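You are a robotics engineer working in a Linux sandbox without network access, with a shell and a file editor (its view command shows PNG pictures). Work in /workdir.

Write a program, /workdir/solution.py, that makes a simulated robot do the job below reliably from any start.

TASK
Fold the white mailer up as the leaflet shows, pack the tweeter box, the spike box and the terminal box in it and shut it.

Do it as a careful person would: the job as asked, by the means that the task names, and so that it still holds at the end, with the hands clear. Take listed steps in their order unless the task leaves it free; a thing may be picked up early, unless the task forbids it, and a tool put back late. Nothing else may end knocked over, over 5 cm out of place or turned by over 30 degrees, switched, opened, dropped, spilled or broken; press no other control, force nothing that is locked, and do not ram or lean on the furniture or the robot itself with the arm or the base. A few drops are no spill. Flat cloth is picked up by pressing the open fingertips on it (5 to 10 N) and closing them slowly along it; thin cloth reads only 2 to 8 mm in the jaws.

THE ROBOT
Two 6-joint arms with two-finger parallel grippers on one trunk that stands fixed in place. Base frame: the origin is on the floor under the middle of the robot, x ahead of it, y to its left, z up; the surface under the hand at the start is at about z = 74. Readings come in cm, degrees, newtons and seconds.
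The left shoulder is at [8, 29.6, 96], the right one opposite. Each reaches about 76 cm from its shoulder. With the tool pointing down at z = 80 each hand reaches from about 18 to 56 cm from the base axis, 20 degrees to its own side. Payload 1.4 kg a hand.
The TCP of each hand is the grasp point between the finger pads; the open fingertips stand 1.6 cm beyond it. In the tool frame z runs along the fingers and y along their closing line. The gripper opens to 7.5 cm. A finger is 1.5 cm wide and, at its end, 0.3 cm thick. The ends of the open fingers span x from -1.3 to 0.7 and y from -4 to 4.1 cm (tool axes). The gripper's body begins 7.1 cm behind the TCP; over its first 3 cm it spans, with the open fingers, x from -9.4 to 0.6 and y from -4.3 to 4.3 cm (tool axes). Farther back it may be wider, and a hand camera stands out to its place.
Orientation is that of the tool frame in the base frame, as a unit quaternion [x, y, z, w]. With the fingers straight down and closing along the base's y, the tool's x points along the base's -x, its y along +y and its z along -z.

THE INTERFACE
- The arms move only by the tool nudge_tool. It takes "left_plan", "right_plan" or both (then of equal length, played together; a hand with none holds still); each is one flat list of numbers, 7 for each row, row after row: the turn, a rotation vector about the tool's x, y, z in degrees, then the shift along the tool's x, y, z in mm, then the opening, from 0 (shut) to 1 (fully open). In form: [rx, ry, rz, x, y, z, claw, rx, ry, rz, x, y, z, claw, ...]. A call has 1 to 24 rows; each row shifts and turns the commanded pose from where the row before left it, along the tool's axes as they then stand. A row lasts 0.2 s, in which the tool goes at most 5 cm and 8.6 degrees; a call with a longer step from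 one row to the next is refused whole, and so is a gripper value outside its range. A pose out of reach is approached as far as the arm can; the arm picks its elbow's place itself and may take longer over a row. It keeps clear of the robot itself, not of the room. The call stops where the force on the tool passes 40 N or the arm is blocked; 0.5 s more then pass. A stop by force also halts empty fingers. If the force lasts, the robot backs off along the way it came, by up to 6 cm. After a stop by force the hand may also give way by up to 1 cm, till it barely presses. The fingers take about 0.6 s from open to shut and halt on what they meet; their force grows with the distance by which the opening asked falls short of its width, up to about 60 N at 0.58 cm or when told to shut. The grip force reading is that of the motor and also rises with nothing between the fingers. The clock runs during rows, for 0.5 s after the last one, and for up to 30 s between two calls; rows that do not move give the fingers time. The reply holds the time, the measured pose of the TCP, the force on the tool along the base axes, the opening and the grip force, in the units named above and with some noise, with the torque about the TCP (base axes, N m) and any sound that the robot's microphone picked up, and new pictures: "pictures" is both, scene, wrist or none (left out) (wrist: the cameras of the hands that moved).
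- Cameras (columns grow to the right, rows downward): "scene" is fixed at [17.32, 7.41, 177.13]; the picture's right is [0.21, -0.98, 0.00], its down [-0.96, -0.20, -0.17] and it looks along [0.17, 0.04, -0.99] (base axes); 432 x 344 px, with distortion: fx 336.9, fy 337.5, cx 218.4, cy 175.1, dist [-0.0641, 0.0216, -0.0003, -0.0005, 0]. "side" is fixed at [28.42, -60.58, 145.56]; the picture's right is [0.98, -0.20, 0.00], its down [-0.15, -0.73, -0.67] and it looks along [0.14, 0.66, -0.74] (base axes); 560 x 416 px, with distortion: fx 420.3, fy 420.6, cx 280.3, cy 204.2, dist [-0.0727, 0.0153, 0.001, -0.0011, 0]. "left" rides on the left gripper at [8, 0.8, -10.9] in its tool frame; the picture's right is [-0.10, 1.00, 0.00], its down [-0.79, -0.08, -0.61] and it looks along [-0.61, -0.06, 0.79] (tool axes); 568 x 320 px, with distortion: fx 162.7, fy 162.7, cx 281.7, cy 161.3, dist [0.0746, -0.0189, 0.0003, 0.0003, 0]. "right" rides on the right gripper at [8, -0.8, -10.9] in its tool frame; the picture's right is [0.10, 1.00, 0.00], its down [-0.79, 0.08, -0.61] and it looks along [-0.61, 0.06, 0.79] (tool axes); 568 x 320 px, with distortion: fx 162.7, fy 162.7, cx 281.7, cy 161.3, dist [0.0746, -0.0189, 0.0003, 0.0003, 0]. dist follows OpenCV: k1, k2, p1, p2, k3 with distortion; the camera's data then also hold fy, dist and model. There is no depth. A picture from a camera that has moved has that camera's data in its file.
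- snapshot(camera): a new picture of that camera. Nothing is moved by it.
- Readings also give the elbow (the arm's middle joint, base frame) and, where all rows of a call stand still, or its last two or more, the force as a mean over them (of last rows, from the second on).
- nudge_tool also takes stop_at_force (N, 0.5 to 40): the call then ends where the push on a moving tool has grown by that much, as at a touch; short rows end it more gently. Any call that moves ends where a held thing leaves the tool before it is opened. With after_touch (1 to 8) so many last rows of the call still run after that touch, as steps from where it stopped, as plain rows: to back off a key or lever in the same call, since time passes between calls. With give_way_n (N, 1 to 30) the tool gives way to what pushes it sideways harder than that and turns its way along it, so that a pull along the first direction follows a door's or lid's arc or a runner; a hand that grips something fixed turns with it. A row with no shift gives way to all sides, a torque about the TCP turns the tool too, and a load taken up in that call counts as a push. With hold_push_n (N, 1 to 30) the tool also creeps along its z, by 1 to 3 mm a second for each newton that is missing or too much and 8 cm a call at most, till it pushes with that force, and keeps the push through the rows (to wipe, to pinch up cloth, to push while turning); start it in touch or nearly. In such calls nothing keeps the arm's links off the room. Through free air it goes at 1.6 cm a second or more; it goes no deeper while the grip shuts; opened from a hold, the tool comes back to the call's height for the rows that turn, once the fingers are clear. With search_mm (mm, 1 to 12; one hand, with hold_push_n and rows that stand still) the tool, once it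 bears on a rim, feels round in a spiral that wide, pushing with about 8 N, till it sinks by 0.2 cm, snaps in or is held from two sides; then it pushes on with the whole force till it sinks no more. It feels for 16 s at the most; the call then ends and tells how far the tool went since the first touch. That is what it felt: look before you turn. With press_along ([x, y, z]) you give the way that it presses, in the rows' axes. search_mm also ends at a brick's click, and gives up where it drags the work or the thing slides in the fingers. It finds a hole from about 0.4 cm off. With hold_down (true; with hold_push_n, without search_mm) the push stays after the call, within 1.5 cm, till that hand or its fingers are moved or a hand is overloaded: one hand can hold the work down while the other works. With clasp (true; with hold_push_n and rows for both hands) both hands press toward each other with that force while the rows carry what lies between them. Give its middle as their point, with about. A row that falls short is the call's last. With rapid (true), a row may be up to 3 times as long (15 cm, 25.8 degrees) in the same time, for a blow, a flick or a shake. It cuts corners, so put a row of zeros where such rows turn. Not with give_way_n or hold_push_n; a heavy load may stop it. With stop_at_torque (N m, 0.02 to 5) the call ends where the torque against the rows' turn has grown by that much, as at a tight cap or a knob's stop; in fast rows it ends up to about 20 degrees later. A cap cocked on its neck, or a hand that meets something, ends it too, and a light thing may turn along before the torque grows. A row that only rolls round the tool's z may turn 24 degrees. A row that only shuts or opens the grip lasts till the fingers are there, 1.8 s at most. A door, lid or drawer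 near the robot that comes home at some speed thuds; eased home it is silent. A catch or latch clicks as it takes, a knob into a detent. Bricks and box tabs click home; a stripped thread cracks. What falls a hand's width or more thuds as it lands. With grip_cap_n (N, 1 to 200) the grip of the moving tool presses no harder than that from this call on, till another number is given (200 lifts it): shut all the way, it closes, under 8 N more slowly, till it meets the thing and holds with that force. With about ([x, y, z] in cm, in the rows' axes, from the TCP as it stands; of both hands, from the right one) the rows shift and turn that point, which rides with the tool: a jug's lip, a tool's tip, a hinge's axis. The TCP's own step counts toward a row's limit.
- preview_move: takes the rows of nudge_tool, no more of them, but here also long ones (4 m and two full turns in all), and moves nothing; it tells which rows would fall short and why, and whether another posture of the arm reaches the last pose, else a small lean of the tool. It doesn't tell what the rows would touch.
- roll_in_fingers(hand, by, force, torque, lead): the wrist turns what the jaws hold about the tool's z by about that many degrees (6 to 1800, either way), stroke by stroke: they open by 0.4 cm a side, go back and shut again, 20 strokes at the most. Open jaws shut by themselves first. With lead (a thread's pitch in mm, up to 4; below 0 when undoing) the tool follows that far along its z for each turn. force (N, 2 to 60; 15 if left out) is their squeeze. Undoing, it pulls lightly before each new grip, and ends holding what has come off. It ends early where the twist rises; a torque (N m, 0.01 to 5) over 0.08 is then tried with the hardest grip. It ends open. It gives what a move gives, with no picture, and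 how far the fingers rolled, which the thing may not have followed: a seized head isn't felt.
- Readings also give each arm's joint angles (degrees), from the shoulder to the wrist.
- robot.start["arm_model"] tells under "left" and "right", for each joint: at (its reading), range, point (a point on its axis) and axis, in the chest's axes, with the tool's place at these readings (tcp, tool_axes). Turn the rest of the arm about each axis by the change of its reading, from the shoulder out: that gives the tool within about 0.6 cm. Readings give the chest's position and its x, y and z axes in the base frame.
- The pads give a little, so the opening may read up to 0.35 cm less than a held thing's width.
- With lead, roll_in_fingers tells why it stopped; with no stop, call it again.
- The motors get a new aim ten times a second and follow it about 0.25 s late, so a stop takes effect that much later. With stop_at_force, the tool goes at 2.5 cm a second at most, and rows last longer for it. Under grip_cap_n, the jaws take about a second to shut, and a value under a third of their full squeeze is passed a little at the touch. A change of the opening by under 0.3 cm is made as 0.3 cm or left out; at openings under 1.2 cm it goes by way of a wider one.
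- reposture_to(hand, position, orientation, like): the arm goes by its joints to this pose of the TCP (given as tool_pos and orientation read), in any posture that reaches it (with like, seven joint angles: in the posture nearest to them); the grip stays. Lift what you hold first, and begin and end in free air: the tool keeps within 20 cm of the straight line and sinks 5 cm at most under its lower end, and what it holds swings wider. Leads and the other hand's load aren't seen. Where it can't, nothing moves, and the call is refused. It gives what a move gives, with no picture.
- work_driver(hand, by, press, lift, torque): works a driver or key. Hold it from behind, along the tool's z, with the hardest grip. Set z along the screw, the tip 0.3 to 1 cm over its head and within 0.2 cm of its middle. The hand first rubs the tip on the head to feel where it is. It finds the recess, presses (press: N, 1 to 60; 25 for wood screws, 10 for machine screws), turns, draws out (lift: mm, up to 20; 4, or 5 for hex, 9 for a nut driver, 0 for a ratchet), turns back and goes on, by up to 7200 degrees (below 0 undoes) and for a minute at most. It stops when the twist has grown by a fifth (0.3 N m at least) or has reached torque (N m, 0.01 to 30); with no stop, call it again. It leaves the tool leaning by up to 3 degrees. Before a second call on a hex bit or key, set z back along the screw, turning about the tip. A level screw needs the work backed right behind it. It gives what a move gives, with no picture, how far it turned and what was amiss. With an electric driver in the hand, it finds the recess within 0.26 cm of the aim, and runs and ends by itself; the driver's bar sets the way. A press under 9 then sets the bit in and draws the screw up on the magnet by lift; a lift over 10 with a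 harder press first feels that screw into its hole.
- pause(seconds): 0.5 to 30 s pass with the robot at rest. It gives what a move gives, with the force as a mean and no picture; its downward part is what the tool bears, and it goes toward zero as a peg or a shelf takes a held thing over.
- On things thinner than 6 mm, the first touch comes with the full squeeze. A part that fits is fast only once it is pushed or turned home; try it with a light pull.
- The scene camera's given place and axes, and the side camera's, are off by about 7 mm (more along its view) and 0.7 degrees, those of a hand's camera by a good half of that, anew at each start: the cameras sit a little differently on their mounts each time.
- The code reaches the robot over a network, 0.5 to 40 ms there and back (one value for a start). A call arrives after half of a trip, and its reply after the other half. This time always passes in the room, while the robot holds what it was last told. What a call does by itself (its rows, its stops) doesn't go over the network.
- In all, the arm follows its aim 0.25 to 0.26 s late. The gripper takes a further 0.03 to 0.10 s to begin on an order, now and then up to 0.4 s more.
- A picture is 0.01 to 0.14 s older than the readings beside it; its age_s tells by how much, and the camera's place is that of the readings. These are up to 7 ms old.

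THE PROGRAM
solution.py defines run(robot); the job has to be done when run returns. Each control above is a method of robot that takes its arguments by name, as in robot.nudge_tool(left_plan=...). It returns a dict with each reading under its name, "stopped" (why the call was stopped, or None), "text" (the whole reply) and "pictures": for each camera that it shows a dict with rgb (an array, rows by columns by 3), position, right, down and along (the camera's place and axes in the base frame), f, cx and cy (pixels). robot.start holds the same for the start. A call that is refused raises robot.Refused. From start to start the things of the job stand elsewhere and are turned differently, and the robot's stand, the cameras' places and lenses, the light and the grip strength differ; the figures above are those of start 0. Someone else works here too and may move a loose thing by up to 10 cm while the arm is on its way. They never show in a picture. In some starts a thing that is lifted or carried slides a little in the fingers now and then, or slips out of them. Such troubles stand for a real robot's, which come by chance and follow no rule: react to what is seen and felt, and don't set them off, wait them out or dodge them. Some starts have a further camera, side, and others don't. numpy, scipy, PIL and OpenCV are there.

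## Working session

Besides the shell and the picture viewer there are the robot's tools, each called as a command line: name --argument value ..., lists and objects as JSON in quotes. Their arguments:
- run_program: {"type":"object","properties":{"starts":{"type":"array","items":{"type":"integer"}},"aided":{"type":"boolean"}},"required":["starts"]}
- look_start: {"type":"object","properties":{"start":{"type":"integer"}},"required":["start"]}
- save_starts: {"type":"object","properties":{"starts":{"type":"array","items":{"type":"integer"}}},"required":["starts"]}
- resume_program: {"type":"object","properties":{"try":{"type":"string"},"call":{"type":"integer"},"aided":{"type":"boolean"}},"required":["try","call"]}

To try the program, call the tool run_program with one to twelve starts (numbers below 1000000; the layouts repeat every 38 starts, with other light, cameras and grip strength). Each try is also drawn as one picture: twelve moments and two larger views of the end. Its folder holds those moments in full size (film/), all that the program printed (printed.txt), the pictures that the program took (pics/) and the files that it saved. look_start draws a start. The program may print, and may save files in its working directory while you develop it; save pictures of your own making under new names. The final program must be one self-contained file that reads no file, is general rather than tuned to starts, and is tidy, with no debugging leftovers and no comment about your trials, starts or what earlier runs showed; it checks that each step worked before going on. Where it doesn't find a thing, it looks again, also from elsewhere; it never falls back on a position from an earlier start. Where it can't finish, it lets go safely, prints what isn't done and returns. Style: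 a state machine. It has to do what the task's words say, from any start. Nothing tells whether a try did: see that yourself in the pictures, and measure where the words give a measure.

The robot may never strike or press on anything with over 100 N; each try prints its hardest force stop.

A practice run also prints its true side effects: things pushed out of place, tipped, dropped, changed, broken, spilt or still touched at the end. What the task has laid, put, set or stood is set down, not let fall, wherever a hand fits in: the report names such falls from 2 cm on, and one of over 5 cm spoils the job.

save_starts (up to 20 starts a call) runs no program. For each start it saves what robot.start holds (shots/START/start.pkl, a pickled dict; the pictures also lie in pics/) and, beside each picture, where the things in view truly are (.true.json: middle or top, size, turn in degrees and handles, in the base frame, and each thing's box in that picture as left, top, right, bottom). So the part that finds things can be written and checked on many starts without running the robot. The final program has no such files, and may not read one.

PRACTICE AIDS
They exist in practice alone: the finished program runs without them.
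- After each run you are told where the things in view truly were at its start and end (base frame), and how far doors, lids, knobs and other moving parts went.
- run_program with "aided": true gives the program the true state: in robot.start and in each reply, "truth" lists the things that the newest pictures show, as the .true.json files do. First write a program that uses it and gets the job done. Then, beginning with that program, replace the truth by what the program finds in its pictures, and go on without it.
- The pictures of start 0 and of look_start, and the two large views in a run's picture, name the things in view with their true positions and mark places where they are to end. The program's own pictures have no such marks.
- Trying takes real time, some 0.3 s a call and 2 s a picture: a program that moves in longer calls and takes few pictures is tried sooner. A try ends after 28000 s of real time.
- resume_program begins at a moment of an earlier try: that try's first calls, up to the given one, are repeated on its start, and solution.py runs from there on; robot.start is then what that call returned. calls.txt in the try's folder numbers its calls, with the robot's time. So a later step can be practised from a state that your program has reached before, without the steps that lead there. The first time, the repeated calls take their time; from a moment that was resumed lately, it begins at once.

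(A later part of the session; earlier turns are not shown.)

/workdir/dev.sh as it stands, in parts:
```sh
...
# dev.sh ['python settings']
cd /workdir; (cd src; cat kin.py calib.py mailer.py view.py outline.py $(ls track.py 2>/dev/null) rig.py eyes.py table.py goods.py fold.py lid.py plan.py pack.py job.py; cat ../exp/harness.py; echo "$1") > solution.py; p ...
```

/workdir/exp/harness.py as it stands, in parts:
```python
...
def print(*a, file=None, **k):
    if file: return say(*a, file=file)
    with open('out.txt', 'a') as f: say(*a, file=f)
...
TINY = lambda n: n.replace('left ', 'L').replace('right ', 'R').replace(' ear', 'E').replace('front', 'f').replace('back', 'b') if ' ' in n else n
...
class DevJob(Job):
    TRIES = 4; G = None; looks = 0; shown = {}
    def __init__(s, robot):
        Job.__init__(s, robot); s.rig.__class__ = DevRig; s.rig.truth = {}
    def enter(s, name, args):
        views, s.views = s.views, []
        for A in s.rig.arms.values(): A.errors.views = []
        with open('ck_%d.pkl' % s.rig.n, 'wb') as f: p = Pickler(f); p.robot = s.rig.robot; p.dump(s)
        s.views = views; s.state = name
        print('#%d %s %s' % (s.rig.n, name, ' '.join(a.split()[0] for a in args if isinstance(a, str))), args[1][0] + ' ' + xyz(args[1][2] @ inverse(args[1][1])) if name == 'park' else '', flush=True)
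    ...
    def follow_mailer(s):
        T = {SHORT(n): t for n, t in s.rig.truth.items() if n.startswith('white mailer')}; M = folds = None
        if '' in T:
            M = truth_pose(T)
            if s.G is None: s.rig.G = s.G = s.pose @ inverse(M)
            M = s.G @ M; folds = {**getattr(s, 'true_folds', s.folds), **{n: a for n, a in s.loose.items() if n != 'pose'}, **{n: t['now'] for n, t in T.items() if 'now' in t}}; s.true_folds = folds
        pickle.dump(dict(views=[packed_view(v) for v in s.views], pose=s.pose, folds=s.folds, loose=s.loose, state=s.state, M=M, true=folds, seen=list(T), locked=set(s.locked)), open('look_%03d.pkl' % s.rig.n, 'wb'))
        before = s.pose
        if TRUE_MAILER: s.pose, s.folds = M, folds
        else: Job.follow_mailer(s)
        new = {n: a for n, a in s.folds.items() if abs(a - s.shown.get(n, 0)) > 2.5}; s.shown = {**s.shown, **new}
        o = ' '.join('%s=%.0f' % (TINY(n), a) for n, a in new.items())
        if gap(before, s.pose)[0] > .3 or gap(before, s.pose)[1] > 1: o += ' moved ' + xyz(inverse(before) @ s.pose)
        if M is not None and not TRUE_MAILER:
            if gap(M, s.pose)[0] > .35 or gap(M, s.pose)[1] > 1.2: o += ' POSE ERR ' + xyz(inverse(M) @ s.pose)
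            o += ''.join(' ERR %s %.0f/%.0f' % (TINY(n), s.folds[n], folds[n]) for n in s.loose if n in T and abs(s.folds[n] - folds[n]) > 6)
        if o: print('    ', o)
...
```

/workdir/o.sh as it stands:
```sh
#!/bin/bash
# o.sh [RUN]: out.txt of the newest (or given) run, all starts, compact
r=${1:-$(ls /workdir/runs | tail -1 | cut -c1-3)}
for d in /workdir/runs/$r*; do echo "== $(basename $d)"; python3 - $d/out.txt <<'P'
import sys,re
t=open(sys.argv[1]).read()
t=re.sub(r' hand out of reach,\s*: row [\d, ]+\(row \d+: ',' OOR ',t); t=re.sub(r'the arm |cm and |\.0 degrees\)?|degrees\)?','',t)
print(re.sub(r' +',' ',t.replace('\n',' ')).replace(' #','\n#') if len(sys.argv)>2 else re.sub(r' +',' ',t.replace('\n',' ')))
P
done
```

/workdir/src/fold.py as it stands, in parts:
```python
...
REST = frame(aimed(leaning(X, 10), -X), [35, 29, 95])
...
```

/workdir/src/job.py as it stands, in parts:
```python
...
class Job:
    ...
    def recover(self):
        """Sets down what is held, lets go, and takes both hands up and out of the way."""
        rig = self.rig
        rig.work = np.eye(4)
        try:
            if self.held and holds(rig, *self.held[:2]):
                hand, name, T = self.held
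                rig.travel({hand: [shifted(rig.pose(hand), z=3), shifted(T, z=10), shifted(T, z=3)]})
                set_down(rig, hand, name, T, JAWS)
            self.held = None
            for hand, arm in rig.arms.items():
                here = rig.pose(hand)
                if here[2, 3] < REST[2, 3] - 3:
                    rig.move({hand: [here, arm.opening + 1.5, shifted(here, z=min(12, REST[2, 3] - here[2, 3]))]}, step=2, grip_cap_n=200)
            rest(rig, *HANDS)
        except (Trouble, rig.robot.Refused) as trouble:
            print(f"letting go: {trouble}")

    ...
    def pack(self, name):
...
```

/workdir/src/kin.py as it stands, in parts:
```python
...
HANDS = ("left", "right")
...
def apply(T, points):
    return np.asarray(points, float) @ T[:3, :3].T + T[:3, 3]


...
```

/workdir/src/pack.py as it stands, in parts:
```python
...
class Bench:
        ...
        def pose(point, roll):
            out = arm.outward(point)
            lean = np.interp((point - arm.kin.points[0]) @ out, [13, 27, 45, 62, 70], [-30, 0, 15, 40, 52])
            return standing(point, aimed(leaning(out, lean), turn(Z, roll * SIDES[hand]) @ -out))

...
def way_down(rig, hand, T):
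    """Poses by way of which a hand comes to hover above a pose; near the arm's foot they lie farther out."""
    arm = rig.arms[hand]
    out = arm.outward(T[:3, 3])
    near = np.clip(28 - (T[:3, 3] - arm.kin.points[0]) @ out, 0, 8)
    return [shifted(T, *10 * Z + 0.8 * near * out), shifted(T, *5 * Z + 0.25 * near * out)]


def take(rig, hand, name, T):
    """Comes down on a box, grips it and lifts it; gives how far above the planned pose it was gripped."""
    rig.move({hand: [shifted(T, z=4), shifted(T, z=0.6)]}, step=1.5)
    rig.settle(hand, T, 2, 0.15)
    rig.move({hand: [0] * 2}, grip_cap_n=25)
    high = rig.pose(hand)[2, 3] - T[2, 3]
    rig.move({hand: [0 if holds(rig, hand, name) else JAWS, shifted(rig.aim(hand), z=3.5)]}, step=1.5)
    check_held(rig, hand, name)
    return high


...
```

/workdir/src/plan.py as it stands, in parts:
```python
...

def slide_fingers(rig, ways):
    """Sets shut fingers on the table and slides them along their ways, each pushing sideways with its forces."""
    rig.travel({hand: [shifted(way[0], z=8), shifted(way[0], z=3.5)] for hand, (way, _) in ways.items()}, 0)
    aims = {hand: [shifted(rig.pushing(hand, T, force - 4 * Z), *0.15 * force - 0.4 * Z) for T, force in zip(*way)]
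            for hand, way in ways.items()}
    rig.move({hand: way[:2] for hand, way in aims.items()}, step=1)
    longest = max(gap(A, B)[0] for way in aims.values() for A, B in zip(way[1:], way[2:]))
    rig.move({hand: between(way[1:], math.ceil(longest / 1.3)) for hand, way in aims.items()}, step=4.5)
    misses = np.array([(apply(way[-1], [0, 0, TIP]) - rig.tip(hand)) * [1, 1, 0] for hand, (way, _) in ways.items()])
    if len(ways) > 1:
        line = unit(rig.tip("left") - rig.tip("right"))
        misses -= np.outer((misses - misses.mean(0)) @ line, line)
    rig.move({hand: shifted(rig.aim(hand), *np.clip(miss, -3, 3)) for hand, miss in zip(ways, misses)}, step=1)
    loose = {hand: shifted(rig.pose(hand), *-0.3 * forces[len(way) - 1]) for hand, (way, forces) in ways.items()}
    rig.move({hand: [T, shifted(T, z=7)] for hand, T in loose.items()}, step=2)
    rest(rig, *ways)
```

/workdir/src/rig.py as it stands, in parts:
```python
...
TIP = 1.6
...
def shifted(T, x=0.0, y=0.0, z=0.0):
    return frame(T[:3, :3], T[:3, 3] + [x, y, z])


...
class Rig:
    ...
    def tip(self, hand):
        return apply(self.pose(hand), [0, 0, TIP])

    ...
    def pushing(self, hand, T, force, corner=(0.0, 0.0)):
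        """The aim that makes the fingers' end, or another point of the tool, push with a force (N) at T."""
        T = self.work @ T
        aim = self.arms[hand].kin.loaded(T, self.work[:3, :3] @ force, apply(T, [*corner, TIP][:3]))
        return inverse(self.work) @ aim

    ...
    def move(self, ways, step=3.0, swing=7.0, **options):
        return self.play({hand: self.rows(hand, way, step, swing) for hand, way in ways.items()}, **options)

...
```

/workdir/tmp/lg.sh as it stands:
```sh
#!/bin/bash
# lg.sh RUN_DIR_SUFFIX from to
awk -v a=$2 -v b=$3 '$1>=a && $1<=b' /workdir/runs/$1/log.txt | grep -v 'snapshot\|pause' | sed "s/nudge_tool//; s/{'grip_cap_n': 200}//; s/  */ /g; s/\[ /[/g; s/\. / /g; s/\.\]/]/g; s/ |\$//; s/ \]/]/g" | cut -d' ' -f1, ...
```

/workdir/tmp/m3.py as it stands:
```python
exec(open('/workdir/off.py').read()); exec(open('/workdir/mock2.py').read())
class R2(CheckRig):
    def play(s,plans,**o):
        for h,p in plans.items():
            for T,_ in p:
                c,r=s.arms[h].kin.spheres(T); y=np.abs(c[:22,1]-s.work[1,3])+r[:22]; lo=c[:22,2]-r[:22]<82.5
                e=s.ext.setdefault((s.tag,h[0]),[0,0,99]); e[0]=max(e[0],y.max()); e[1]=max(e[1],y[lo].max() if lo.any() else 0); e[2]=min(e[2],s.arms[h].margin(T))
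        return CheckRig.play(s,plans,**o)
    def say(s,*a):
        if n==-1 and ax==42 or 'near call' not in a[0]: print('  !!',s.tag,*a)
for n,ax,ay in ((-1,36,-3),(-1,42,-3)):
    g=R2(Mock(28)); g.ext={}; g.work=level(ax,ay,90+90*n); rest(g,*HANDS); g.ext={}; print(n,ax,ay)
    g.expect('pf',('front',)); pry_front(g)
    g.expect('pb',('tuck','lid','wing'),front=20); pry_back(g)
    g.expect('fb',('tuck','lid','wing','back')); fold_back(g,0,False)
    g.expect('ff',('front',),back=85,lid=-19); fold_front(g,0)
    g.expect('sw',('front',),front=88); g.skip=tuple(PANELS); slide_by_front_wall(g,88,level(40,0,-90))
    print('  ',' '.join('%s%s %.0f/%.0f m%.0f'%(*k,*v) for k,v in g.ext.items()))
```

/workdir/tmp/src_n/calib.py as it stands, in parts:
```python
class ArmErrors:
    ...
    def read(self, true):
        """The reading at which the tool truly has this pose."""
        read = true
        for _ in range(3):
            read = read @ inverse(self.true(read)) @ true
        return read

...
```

```bash
cd /workdir; sed -i 's/def play(s,plans,\*\*o)/def play(s,plans,*aa,**o)/; s/CheckRig.play(s,plans,\*\*o)/CheckRig.play(s,plans,*aa,**o)/' tmp/m3.py; python3 tmp/m3.py | cut -c1-250; echo; tmp/lg.sh 084_start21 156 161;  tmp/lg.sh 084_start21 288 293; echo; tmp/lg.sh 084_start23 204 214; echo; tmp/lg.sh 084_start2 106 116
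```

```text
-1 36 -3
   pfl 37/14 m29 pfr 31/16 m29 pbr 31/13 m29 pbl 37/35 m24 fbr 31/13 m29 fbl 54/54 m22 ffl 43/7 m19 ffr 37/34 m29 swl 42/9 m19
-1 42 -3
  !! pf near call 5 l finger-back 0.5 r2
  !! ff near call 43 l plate-lid -0.1 r2
  !! ff near call 44 l plate-lid 0.2 r0
  !! ff near call 45 l plate-lid -0.1 r2
  !! ff near call 50 l plate-lid -0.0 r0
   pfl 37/14 m29 pfr 31/16 m25 pbr 31/13 m29 pbl 37/35 m18 fbr 31/13 m29 fbl 54/54 m18 ffl 39/7 m20 ffr 37/34 m25 swl 39/9 m13

156 l [57.4 9.6 78.8] z [28 -11] aim [57.2 9.7 77.8] F [-0 0 0] g 0.0 | r [32.2 -5.2 78] z [5 5] aim [31.9 -5.6 77.6] F [-0 1 1] g 0.0
157 l [54.9 9.4 74.1] z [25 -9] aim [49.5 8.6 70.9] F [5 3 6] g 0.0 | r [31.7 -5.2 74] z [3 0] aim [34.9 -0.7 73.6] F [-5 -5 8] g 0.0
158 l [51.9 20.9 74.1] z [18 -8] aim [48.6 22.8 72.4] F [3 -1 4] g 0.0 | r [38.6 -2.3 73.9] z [0 5] aim [47.5 3.8 72.4] F [-14 -9 22] g 0.0
159 l [50.8 22.5 74.4] z [18 -8] aim [34.2 21.9 73.4] F [-1 1 0] g 0.0 | r [37.2 -3.4 74.3] z [-4 -0] aim [47.1 10.4 70.1] F [-1 2 0] g 0.0
160 l [48.1 25.4 74.2] z [18 -7] aim [47.8 25.5 74.5] F [1 0 -0] g 0.0 | r [41.5 0.1 74.4] z [0 3] aim [40.2 -1.4 74.2] F [-2 -1 -0] g 0.0
161 l [46.7 26 80.3] z [16 -7] aim [47.3 26 81.2] F [0 0 -1] g 0.0 | r [43.1 0.5 80.3] z [2 5] aim [42.4 -0.3 81.4] F [-0 -1 -1] g 0.0
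288 l [42.6 25.2 78.6] z [7 -1] aim [42.1 25.2 77.6] F [0 -1 1] g 0.0 | r [29.7 -21 78.5] z [-3 -2] aim [30.9 -20.1 77.5] F [0 0 0] g 0.0
289 l [41.1 22 74] z [6 -0] aim [40.5 19.8 72.8] F [1 4 5] g 0.0 | r [29.2 -18.1 74.1] z [-3 -3] aim [32.7 -14.3 73.3] F [-1 -4 5] g 0.0
290 l [35 23.5 74] z [3 2] aim [34.5 21.1 73.3] F [-1 5 0] g 0.0 | r [37.8 -16.3 73.9] z [-9 -5] aim [49.6 -9.4 71.8] F [-12 -6 21] g 0.0
291 l [34.8 24 74.4] z [6 6] aim [30.8 20.1 73.3] F [-0 0 1] g 0.0 | r [36.5 -17.3 74.7] z [-12 -9] aim [50.6 -7.7 71.3] F [0 -0 -1] g 0.0
292 l [32.3 25.8 74.3] z [6 5] aim [31.8 26.8 74.4] F [-0 0 0] g 0.0 | r [41 -13.3 74.5] z [-9 -7] aim [39.5 -14.3 74.7] F [-2 -1 0] g 0.0
293 l [31.1 26.5 80.8] z [5 5] aim [31.6 26.6 81.3] F [-0 1 -2] g 0.0 | r [42.4 -13.2 80.3] z [-7 -5] aim [41.7 -14.1 81.5] F [-0 -0 -1] g 0.0

204 l [53.1 24.6 78.4] z [18 -2] aim [52.9 24.5 77.7] F [0 0 0] g 0.0 | r [27.1 -14.8 79] z [-1 -1] aim [26.4 -15.1 77.5] F [1 -1 0] g 0.0
205 l [51 22.8 74] z [16 -0] aim [47.8 20.1 71.9] F [3 4 6] g 0.0 | r [31.6 -8.6 74.8] z [4 6] aim [31.1 -8.6 73.5] F [-0 0 -0] g 0.0
206 l [50.8 22.4 73.9] z [16 -1] aim [48.4 19.9 71.7] F [1 4 5] g 0.0 | r [28.9 -6.6 74.4] z [4 6] aim [28.4 -6.8 73.5] F [0 0 -0] g 0.0
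207 l [50.2 19 73.9] z [14 -2] aim [48.4 17.5 71.8] F [-0 3 4] g 0.0 | r [27.5 -8.2 74.3] z [4 6] aim [27.1 -8.2 73.5] F [1 0 -0] g 0.0
208 l [50.3 20 80.2] z [14 -1] aim [50.9 19.8 80.9] F [0 0 -1] g 0.0 | r [27.1 -8.8 82] z [3 5] aim [26.8 -9 81.3] F [-0 0 -0] g 0.0
209 l [35.3 29 93.2] z [10 0] aim [35.3 29 93.4] F [2 -0 0] g 0.0 | r [35.7 -28.8 94] z [9 0] aim [35.3 -29 93.4] F [-0 1 -1] g 0.0

106 l [21.4 23.9 80.2] z [-14 25] aim [21.1 24 80.1] F [-0 -0 0] g 7.5
111 l [20.3 24.5 79.6] z [-14 26] aim [19.6 24.6 75.7] F [0 0 0] g 7.5
112 l [20.3 24.5 79.6] z [-14 26] aim [19.6 24.6 77.1] F [0 0 -0] g 7.5
113 l [20.3 24.5 79.6] z [-14 26] aim [19.6 24.6 77.1] F [1 -1 0] g 7.5
114 {'grip_cap_n': 25} l [20.3 24.5 79.5] z [-14 26] aim [20.3 24.5 79.6] F [1 0 0] g 0.0
115 l [20.1 24.6 82.7] z [-14 26] aim [20.3 24.5 83.1] F [1 -0 -1] g 7.5
116 l [19.9 24.6 93.3] z [-14 27] aim [20.1 24.6 93.6] F [2 -0 -1] g 7.5
```

```bash
cd /workdir; sed -n '1,/^def way_down/p' src/pack.py; cat src/table.py
```

```text
SLOTS = {"spike box": (-5.85, -18, 0.0), "terminal box": (5.5, 18, 0.0), "tweeter box": (-0.2, 0, 0.5)}
GRIP_HEIGHT = 1.0
PACKING_LEANS = (24, 19, 29, 15, 33)
OPEN_FINGERS = np.array([(x, s * y, z) for s in (-1, 1) for x, y, z in ((0.7, 4.2, TIP), (-0.9, 4.2, TIP), (-2, 4.9, 0.4), (0.7, 4.9, 0.4))])


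def like_turns(name):
    return (0, 90, 180, 270) if GOODS[name][0] == GOODS[name][1] else (0, 180)


def grips(name, leans, skews=(0,)):
    """Tool poses, in a box's own axes, that take it across its width: the likeliest first."""
    return [tip_at([0, 0, GOODS[name][2] - GRIP_HEIGHT], turn(Z, a + skew) @ aimed(leaning(X, lean), -X))
            for skew in skews for lean in leans for a in like_turns(name)]


def rim_of(name, pose):
    corners = footprint(name)
    return apply(pose, np.linspace(corners, np.roll(corners, -1, 0), 5).reshape(-1, 3))


class Bench:
    """What is on the table at one moment, and which moves it leaves free. All poses are in the base frame."""

    def __init__(self, rig, table, frames, boxes):
        self.rig, self.table, self.frames, self.boxes = rig, table, frames, boxes
        outlines = [apply(F, outline) for F, outline in zip(frames, OUTLINES.values())]
        self.card = cells_under(outline for outline in outlines if outline[:, 2].min() < TABLE + 2)

    def card_gap(self, centres, radii):
        gaps = [np.hypot(np.maximum(0, -depth_inside(outline, p)), p[:, 2] - CARD / 2) - radii
                for outline, p in zip(OUTLINES.values(), (apply(inverse(F), centres) for F in self.frames))]
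        return np.min(gaps)

    def reaches(self, hand, T, margin=2.0):
        """Whether the arm reaches a pose clear of the robot, the table, what stands on it and the mailer."""
        arm = self.rig.arms[hand]
        read = arm.errors.read(T)
        if arm.margin(read) < margin or arm.body_clearance(read) < 0.6:
            return False
        centres, radii = (a[2:arm.kin.HAND + 6] for a in arm.kin.spheres(T))
        beside = np.maximum(centres[:, 1] - self.table.right + 6.5, centres[:, 2] - TABLE - 8)
        room = np.min([value_at(self.table.room, centres) - 1, centres[:, 2] - TABLE, beside], 0) - radii
        return room.min() > 0.4 and self.card_gap(centres, radii) > 0.7

    def can_take(self, hand, name, T):
        """Whether the open hand can come down to a pose without touching another thing."""
        fingers = apply(T, OPEN_FINGERS)
        if any(depth_inside(apply(pose, footprint(other)), fingers).max() > -0.5 for other, pose in self.boxes.items() if other != name):
            return False
        if not self.reaches(hand, T):
            return False
        if min(self.card_gap(fingers + Z * z, 0.0) for z in (0.6, 3, 6)) < 0.7:
            return False
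        return self.rig.reachable(hand, [inverse(self.rig.work) @ P for P in (*way_down(self.rig, hand, T), shifted(T, z=-0.5))])

    def hands_for(self, pose):
        return HANDS if pose[1, 3] > 0 else HANDS[::-1]

    def packing_grip(self, name, pose):
        """A hand and a grip that hold the box as it must be held in the mailer, or None."""
        hand = self.hands_for(pose)[0]
        return next(((hand, G) for G in grips(name, PACKING_LEANS) if self.can_take(hand, name, pose @ G)), None)

    def spots(self, name, hand, busy):
        """Places where a box could lie, lengthwise to the arm and outside the busy cells: the best first."""
        out = (CELLS - self.rig.arms[hand].kin.points[0])[..., :2]
        reach, free = np.linalg.norm(out, axis=2), distance_from(busy)
        others = [np.linalg.norm(CELLS - pose[:3, 3], axis=2) - 6 for other, pose in self.boxes.items() if other != name]
        slack = np.min([free - 0.5, self.table.inside + 0.5, self.table.room - 4, reach - 21, 60 - reach, *others], 0)
        worth = np.minimum(slack, 7) - 0.04 * np.linalg.norm(CELLS - self.boxes[name][:3, 3], axis=2) - 0.03 * np.abs(reach - 40)
        cells = np.argwhere(slack > 3.2)
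        poses = (level(*CELLS[i, j, :2], math.degrees(math.atan2(*out[i, j, ::-1]))) for i, j in sorted(cells, key=lambda c: -worth[tuple(c)])[:400:3])
        return [pose for pose in poses if value_at(free, rim_of(name, pose)).min() > 1.4]

    def laid(self, name, pose):
        """A box's pose with the height of what it lies on."""
        return shifted(pose, z=TABLE + CARD * value_at(self.card, rim_of(name, pose)).any() - pose[2, 3])

    def takes(self, hand, name):
        """The grips by which a hand can lift a box at all."""
        every = grips(name, (24, 12, 34, 0, -15, 40, -30), (0, 12, -12, 24, -24))
        return list(islice((G for G in every if self.can_take(hand, name, self.boxes[name] @ G)), 6))

    def parking(self, name, busy):
        """A hand, its grip on a box and its pose to set that down outside the busy cells, or None."""
        for hand in self.hands_for(self.boxes[name]):
            takes = self.takes(hand, name)
            for spot in self.spots(name, hand, busy)[:40] if takes else ():
                puts = ((G, self.laid(name, spot) @ frame(turn(Z, a)) @ G) for G in takes for a in like_turns(name))
                for G, put in puts if self.packing_grip(name, spot) else ():
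                    if self.can_take(hand, name, put):
                        return hand, G, put
        return None

    def carrying(self, hand, start, goal):
        """The lowest way from above one pose to above another that keeps hand and box off the mailer."""
        for height in (3.5, 7, 11, 15):
            way = [shifted(start, z=height), shifted(goal, z=height)]
            if all(self.reaches(hand, T, -5) and self.card_gap(T[None, :3, 3] + 2 * Z, 4.5) > 0 for T in between(way)[1:-1]):
                return way + [shifted(goal, z=3)]
        return [shifted(start, z=7), mirrored(REST, hand), shifted(goal, z=7), shifted(goal, z=3)]

    def following(self, hand, points):
        """Poses in which the shut fingers follow points on the table, from the first for as far as they can."""
        arm, best = self.rig.arms[hand], []

        def pose(point, roll):
            out = arm.outward(point)
            lean = np.interp((point - arm.kin.points[0]) @ out, [13, 27, 45, 62, 70], [-30, 0, 15, 40, 52])
            return standing(point, aimed(leaning(out, lean), turn(Z, roll * SIDES[hand]) @ -out))

        inside = value_at(self.table.inside, np.array(points))
        least = np.minimum.accumulate(inside)
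        onto_the_edge = (least < 1.5) & (inside > np.maximum(least + 1, -1.5))
        points = points[:np.argmax(np.r_[onto_the_edge, True])]
        for roll in (45, 0, 90, -45, -90):
            way = list(takewhile(lambda T: self.reaches(hand, T, 4), (pose(point, roll) for point in points)))
            best = max(best, way, key=len)
            if len(best) == len(points):
                break
        return best

    def drawing(self, name, busy):
        """A hand and a way along which its fingertip can draw a box out of the busy cells and into reach, or None."""
        start = self.boxes[name][:3, 3] * [1, 1, 0] + TABLE * Z
        card = distance_from(self.card)
        hand = self.hands_for(self.boxes[name])[0]
        spots = sorted((spot[:3, 3] for spot in self.spots(name, hand, busy)), key=lambda spot: np.linalg.norm(spot - start))
        for behind, spot in ((behind, spot) for behind in (6, 4, 2) for spot in spots[:12]):
            line = np.linspace(start, spot, 8)
            gaps = np.min([value_at(card, line) - 4.5] + [np.linalg.norm(line - pose[:3, 3], axis=1) - 8.5 for other, pose in self.boxes.items() if other != name], 0)
            if gaps.min() > min(0, gaps[0]) - 0.5:
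                way = self.following(hand, line - np.outer(np.linspace(behind, 2, 8), unit(spot - start)))
                if len(way) > 4:
                    return hand, way
        return None

    def clearing(self, name, now, later, must_grip):
        """The move, if any, that takes a box out of the cells that are needed, or makes it fit to be packed."""
        def clear_of(busy):
            return value_at(distance_from(busy), rim_of(name, self.boxes[name])).min() > 0

        fit = self.packing_grip(name, self.boxes[name]) is not None
        if fit and clear_of(later):
            return None
        goals = [later]
        if not clear_of(now) or must_grip and not fit:
            flat = bool(self.frames[:, 2, 2].min() > 0.9)
            goals += [np.abs(CELLS[..., 1]) > 9] * flat + [now]
        if any(self.takes(hand, name) for hand in HANDS):
            return next((("park", *move) for move in (self.parking(name, busy) for busy in goals) if move), None)
        return next((("draw", *move) for move in (self.drawing(name, busy) for busy in (later, now, self.card)) if move), None)


def way_down(rig, hand, T):


CELLS = grid(np.arange(0, 96.0), np.arange(-75, 86.0), TABLE)
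COLUMN = 8.5


def cells_under(outlines):
    """Marks the cells of the table that any of the outlines covers."""
    mask = np.zeros(CELLS.shape[:2], np.uint8)
    for outline in outlines:
        cv2.fillPoly(mask, [np.round((outline - CELLS[0, 0])[:, 1::-1] * 16).astype(np.int32)], 1, shift=4)
    return mask > 0


def blank_cells(poses):
    return cells_under(apply(pose, outline) for pose in poses for outline in OUTLINES.values())


def distance_from(mask):
    """For each cell, how far off the nearest marked one is; below 0 inside the marks."""
    outside, inside = (cv2.distanceTransform(m.astype(np.uint8), cv2.DIST_L2, 5) for m in (~mask, mask))
    return np.clip(np.where(mask, 0.5 - inside, outside - 0.5), -99, 99)


def value_at(field, points):
    i, j = (np.clip(np.round(points[..., k] - CELLS[0, 0, k]).astype(int), 0, field.shape[k] - 1) for k in (0, 1))
    return field[i, j]


def run_round(good, start):
    """First and last index of the unbroken run of true values about an index."""
    bad = np.flatnonzero(~np.r_[False, good, False]) - 1
    return bad[bad < start].max() + 1, bad[bad > start].min() - 1


class Table:
    """The wooden top: its edges, and what stands on it or beside it and must be left alone."""

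    def __init__(self, views, blank):
        wood, _, seen = np.sum([view.materials(CELLS) for view in views], 0)
        self.known = (seen > 0) & (distance_from(blank_cells([blank])) > 1.5)
        self.bare = self.known & (wood > 0.45 * seen)
        x, y = CELLS[:, 0, 0], CELLS[0, :, 1]
        middle = (y > -36) & (y < 56)
        rows = self.bare[:, middle].sum(1) >= np.maximum(0.55 * self.known[:, middle].sum(1), 5)
        self.front = x[run_round(rows, np.searchsorted(x, 50))[0]] - 0.5
        middle = (x > self.front + 2) & (x < 62)
        columns = self.bare[middle].sum(0) >= 0.4 * self.known[middle].sum(0)
        self.right, self.left = y[list(run_round(columns, np.searchsorted(y, 0)))] + [-0.5, 0.5]
        self.inside = np.minimum(CELLS[..., 0] - self.front, np.minimum(CELLS[..., 1] - self.right, self.left - CELLS[..., 1]))
        other = cv2.morphologyEx((self.known & ~self.bare & (self.inside > 2)).astype(np.uint8), cv2.MORPH_OPEN, np.ones((3, 3), np.uint8))
        _, labels, sizes, _ = cv2.connectedComponentsWithStats(other)
        self.standing = (other > 0) & (sizes[labels, cv2.CC_STAT_AREA] > 200) | (CELLS[..., 1] > self.left + 1)
        self.room = distance_from(self.standing | (np.hypot(CELLS[..., 0], CELLS[..., 1]) < COLUMN))
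```

```bash
cd /workdir; python3 - <<'E'
s=open('src/plan.py').read()
s=s.replace('''    aims = {hand: [shifted(rig.pushing(hand, T, force - 4 * Z), *0.15 * force - 0.4 * Z) for T, force in zip(*way)]
            for hand, way in ways.items()}
''','''    aims = {hand: [shifted(rig.pushing(hand, T, force + 2.5 * drag - 4 * Z), *0.15 * force - 0.3 * Z)
                   for T, force, drag in zip(way, forces, headings(way))] for hand, (way, forces) in ways.items()}
''')
s=s.replace('''def slide_fingers(''','''def headings(way):
    """The directions in which the fingers' end arrives at the poses of a way; shorter where it hardly moves."""
    tips = np.array([apply(T, [0, 0, TIP]) for T in way])
    steps = np.diff(tips, axis=0, prepend=tips[:1])
    return steps / np.maximum(np.linalg.norm(steps, axis=1, keepdims=True), 1)


def slide_fingers(''')
open('src/plan.py','w').write(s)
s=open('src/pack.py').read()
s=s.replace("rig.move({hand: [shifted(T, z=4), shifted(T, z=0.6)]}, step=1.5)","rig.move({hand: [way_down(rig, hand, T)[-1], shifted(T, z=0.6)]}, step=1.5)")
open('src/pack.py','w').write(s)
s=open('src/job.py').read()
s=s.replace('''            for hand, arm in rig.arms.items():
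                here = rig.pose(hand)
                if here[2, 3] < REST[2, 3] - 3:
                    rig.move({hand: [here, arm.opening + 1.5, shifted(here, z=min(12, REST[2, 3] - here[2, 3]))]}, step=2, grip_cap_n=200)
''','''            for hand in sorted(HANDS, key=lambda hand: -rig.tip(hand)[2]):
                here, opening = rig.pose(hand), rig.arms[hand].opening
                if here[2, 3] < REST[2, 3] - 3:
                    loose = [opening + 3 * (opening > 0.3)] * 3
                    rig.move({hand: [here, *loose, shifted(here, z=min(12, REST[2, 3] - here[2, 3]))]}, step=2, grip_cap_n=200)
''')
open('src/job.py','w').write(s)
s=open('exp/harness.py').read()
s=s.replace("""folds = {**getattr(s, 'true_folds', s.folds), **{n: a for n, a in s.loose.items() if n != 'pose'}, **{n: t['now'] for n, t in T.items() if 'now' in t}}""","""folds = {**getattr(s, 'true_folds', s.folds), **{n: a for n, a in s.loose.items() if n != 'pose'}, **{n: t['now'] for n, t in T.items() if 'now' in t}}""")
s=s.replace("o = ' '.join('%s=%.0f' % (TINY(n), a) for n, a in new.items())","o = ' '.join('%s=%.0f%s' % (TINY(n), a, '' if n in T else '?') for n, a in new.items())")
s=s.replace("""if not re.match(r"(time_s|stops so|chest|(left|right)(_| joints allow))", l) or "click" in l: print('  >>%d' % s.n, re.sub(r'approached as far as the arm can|\\(1 is at the shoulder\\)|\\(the readings are.*', '', l)[:130])""",
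"""if not re.match(r"(time_s|stops so|chest|(left|right)(_| joints allow))", l) or "click" in l: print('  >>%d' % s.n, re.sub(r'approached as far as the arm can|\\(1 is at the shoulder\\)|\\(the readings are.*|; the commanded.*|stopped in |the force on the tool passed its limit at | hand\\b|heard: ', '', l)[:130])""")
s=s.replace("TRIES = 4; G","TRIES = 3; G")
open('exp/harness.py','w').write(s)
E
sed -i 's/ hand out of reach,/ out of reach,/' o.sh; ./dev.sh; python3 tmp/t8.py 21 2>&1 | tail -3 | cut -c1-300
```

```text
21 room 1.5 | sp park r | sp park r | te STUCK now=1.5 later=-5.9 d17/18 d8/8 6s p62
```

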